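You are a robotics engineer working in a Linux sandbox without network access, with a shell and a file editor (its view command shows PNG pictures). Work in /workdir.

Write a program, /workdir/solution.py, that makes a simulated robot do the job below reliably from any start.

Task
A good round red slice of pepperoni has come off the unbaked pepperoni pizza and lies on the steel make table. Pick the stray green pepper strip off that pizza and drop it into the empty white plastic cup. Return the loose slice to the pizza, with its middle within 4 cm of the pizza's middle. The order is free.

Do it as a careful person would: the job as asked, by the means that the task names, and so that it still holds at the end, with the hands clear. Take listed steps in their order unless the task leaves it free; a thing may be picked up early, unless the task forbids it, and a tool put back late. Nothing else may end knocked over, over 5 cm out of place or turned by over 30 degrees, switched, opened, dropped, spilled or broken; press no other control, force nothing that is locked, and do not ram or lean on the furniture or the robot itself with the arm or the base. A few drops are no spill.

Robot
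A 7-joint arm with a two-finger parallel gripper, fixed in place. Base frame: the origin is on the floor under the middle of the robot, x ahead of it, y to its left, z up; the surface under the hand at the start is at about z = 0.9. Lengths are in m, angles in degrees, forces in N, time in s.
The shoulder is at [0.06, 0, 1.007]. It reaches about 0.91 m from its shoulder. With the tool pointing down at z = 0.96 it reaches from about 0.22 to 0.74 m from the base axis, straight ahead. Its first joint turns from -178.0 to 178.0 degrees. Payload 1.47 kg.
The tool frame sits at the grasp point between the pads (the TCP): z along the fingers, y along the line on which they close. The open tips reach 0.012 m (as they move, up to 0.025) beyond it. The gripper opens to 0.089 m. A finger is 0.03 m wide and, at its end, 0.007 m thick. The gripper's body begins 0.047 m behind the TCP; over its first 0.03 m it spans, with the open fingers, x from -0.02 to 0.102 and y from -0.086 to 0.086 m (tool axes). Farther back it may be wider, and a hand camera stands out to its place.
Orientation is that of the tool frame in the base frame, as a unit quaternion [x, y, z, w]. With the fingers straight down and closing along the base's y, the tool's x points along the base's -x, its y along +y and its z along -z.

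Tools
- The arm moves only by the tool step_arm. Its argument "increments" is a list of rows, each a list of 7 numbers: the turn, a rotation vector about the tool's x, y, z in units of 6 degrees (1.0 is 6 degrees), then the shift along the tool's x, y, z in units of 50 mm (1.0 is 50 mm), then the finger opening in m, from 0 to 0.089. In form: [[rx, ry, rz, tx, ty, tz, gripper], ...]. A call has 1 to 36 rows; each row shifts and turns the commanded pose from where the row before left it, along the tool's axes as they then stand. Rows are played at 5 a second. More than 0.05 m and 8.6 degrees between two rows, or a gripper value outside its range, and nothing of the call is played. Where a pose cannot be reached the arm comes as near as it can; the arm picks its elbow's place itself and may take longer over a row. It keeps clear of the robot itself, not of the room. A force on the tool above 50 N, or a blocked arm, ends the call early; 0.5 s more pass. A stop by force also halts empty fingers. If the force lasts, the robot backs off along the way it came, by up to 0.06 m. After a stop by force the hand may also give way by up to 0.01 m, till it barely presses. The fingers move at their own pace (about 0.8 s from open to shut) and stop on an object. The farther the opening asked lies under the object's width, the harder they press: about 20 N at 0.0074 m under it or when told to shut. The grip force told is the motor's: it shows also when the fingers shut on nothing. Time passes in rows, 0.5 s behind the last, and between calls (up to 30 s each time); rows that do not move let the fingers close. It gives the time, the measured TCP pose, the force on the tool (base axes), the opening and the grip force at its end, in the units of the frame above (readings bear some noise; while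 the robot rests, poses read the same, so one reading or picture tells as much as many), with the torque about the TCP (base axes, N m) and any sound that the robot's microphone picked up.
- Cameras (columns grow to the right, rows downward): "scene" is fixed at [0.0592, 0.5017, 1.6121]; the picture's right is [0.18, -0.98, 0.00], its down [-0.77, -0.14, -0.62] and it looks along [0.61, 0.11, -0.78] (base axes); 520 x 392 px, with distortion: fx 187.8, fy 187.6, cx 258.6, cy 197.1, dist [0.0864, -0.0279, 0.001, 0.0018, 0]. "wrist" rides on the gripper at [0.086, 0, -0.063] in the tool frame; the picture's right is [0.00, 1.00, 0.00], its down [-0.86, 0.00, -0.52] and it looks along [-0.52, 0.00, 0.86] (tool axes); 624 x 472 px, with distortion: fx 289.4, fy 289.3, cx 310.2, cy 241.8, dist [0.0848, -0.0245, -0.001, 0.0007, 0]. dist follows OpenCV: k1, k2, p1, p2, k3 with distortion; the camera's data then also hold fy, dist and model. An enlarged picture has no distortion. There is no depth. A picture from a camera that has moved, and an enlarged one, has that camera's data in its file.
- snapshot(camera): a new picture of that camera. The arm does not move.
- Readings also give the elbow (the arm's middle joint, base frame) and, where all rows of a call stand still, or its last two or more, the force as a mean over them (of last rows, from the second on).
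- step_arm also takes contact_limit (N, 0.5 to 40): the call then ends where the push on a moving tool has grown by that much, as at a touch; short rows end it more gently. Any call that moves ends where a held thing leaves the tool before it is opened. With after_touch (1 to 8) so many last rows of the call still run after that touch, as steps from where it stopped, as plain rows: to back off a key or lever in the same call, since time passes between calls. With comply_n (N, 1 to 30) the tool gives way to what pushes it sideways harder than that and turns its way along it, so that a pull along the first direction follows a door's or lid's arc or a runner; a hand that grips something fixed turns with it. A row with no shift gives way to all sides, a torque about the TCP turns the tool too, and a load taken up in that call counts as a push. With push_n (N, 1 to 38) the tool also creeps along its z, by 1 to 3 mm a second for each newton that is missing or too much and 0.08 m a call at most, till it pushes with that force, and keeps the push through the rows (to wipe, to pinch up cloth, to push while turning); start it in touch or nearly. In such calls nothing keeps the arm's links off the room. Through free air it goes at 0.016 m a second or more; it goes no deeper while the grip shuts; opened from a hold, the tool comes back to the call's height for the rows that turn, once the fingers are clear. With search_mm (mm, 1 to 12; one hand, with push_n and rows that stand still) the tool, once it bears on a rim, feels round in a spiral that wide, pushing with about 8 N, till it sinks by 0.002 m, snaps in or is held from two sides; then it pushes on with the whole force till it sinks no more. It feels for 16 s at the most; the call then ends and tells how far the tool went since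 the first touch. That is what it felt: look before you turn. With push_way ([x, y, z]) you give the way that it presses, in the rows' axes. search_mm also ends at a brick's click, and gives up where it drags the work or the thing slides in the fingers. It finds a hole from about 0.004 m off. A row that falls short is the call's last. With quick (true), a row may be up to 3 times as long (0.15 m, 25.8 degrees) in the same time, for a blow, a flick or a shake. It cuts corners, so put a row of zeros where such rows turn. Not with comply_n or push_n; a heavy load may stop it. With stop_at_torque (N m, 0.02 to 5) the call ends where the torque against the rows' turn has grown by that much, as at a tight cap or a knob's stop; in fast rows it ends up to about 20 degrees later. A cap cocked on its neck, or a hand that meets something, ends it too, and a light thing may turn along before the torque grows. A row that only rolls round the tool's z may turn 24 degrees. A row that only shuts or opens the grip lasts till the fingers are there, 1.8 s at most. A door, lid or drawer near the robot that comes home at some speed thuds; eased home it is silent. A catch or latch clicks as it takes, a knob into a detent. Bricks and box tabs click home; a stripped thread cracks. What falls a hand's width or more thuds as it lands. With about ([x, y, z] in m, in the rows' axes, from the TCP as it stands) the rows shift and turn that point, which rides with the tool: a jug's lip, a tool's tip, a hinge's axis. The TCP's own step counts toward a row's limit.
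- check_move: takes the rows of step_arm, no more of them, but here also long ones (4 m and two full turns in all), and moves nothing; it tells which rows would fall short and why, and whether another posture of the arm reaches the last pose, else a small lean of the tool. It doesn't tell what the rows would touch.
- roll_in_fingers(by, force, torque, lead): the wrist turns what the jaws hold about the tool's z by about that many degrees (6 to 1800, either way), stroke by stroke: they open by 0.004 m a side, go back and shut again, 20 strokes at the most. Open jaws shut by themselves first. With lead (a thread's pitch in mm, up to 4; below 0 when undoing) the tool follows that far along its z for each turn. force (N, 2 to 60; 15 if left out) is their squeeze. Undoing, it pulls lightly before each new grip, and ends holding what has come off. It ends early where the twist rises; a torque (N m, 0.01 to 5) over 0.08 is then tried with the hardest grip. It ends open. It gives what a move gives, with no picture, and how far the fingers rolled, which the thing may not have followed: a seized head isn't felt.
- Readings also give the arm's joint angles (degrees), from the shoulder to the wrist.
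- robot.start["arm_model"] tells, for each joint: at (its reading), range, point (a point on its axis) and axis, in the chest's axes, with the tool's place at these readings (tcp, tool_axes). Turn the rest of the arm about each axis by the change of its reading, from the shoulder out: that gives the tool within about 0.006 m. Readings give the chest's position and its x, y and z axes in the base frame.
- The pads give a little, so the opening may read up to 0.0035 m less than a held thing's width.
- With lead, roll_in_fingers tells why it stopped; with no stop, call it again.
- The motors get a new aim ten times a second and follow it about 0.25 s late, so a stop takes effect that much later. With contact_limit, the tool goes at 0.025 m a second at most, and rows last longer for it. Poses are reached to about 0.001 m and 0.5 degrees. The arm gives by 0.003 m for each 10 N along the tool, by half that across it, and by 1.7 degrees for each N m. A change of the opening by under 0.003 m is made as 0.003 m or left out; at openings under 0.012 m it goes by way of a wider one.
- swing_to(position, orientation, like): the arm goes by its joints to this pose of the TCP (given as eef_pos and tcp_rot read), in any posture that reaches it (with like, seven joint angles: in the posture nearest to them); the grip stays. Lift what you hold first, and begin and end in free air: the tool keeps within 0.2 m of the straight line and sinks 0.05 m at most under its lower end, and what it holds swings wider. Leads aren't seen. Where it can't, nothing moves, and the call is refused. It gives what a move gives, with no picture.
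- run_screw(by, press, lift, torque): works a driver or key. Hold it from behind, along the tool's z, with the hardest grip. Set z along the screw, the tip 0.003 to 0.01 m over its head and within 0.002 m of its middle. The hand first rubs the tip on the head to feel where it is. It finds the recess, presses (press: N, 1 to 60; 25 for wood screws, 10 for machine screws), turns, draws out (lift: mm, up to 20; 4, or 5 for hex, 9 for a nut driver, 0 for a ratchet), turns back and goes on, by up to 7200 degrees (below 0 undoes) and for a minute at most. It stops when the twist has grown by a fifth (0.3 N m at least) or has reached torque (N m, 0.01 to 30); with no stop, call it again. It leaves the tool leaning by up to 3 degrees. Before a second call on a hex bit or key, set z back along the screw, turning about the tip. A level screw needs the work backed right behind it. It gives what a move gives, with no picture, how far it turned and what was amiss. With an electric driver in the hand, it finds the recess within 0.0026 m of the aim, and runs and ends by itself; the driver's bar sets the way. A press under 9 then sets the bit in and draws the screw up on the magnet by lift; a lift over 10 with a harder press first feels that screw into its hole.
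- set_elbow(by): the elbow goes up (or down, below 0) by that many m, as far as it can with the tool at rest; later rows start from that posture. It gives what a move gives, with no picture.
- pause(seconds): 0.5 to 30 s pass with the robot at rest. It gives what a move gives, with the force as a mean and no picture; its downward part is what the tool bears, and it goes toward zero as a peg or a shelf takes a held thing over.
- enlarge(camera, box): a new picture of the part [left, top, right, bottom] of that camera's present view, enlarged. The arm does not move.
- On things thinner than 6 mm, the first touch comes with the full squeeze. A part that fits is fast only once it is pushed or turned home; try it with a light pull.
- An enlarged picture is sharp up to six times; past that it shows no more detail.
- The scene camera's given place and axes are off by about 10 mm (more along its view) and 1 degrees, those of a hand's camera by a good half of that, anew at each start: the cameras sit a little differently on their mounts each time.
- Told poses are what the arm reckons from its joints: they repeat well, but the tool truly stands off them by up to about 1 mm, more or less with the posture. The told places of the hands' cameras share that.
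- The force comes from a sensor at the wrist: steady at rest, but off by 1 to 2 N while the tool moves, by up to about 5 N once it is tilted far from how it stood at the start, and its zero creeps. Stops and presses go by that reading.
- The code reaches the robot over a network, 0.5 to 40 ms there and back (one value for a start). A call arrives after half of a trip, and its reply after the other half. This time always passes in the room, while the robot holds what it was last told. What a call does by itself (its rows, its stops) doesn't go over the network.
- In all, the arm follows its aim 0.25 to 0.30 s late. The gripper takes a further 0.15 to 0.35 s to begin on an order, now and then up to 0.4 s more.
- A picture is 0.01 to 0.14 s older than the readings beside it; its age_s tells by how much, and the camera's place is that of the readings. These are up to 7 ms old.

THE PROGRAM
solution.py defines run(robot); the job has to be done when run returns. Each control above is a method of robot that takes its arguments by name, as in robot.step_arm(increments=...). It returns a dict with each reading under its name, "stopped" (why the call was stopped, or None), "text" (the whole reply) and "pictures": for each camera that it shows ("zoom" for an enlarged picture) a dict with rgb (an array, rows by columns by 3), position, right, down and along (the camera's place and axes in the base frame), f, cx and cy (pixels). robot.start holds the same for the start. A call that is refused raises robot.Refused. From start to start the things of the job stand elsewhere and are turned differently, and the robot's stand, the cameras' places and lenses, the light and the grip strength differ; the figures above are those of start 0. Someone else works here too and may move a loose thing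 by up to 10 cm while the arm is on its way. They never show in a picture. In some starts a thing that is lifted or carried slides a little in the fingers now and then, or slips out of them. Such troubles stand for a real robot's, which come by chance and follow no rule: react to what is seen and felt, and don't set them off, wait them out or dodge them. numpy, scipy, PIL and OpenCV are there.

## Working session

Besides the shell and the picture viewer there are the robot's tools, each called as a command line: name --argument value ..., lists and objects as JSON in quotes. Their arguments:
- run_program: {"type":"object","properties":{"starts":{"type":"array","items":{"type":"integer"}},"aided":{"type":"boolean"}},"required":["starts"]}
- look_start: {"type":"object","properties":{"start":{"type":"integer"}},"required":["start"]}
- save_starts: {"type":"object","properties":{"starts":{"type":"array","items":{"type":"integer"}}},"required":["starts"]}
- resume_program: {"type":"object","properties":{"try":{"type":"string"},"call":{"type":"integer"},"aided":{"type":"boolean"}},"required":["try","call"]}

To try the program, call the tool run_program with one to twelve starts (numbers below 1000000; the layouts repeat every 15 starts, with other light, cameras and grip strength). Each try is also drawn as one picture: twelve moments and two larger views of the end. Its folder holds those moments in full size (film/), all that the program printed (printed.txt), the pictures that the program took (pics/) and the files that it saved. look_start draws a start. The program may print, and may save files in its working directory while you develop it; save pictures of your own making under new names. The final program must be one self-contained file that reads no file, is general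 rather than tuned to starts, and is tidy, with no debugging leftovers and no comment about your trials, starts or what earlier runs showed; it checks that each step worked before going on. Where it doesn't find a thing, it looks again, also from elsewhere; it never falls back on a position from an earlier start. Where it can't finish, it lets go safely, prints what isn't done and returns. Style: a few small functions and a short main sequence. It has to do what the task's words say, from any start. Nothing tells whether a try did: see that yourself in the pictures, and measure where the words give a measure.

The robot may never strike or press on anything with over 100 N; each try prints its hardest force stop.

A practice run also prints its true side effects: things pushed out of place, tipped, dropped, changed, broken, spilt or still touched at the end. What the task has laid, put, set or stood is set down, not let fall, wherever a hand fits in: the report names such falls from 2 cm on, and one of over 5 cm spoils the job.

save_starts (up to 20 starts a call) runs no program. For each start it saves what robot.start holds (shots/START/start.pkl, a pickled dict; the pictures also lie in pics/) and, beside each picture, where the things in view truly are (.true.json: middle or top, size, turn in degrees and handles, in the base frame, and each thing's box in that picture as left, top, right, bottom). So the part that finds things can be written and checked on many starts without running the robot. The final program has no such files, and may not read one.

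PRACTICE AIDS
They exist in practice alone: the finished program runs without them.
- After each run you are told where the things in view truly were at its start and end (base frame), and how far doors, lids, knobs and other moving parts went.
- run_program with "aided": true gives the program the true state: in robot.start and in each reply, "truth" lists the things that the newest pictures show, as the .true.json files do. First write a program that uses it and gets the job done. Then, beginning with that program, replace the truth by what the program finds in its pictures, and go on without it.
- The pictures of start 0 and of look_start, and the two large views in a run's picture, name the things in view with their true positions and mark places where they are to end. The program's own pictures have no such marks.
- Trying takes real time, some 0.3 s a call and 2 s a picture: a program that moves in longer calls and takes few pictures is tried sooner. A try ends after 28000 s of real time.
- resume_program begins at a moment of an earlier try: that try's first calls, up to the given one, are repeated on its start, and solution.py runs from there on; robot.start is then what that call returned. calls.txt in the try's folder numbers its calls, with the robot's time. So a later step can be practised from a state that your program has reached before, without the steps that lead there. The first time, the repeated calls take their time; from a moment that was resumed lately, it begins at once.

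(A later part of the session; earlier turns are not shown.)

View /workdir/sheet.png

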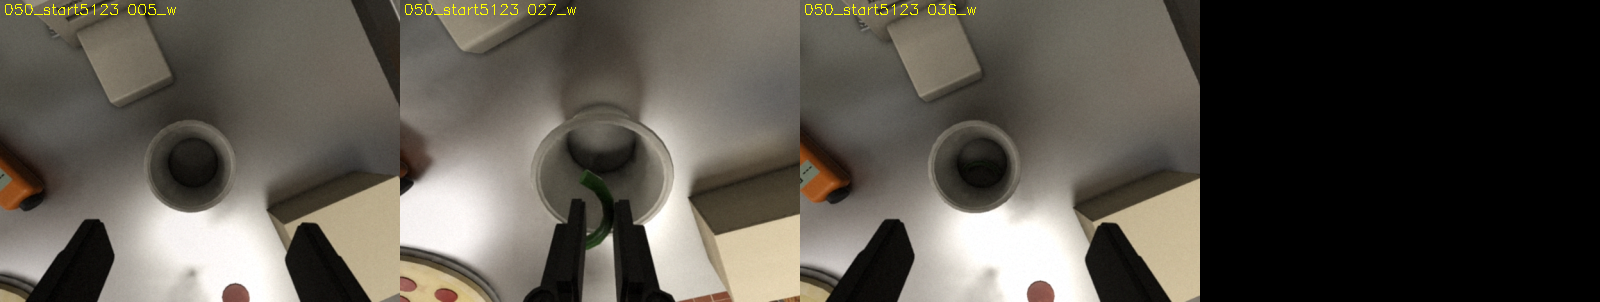

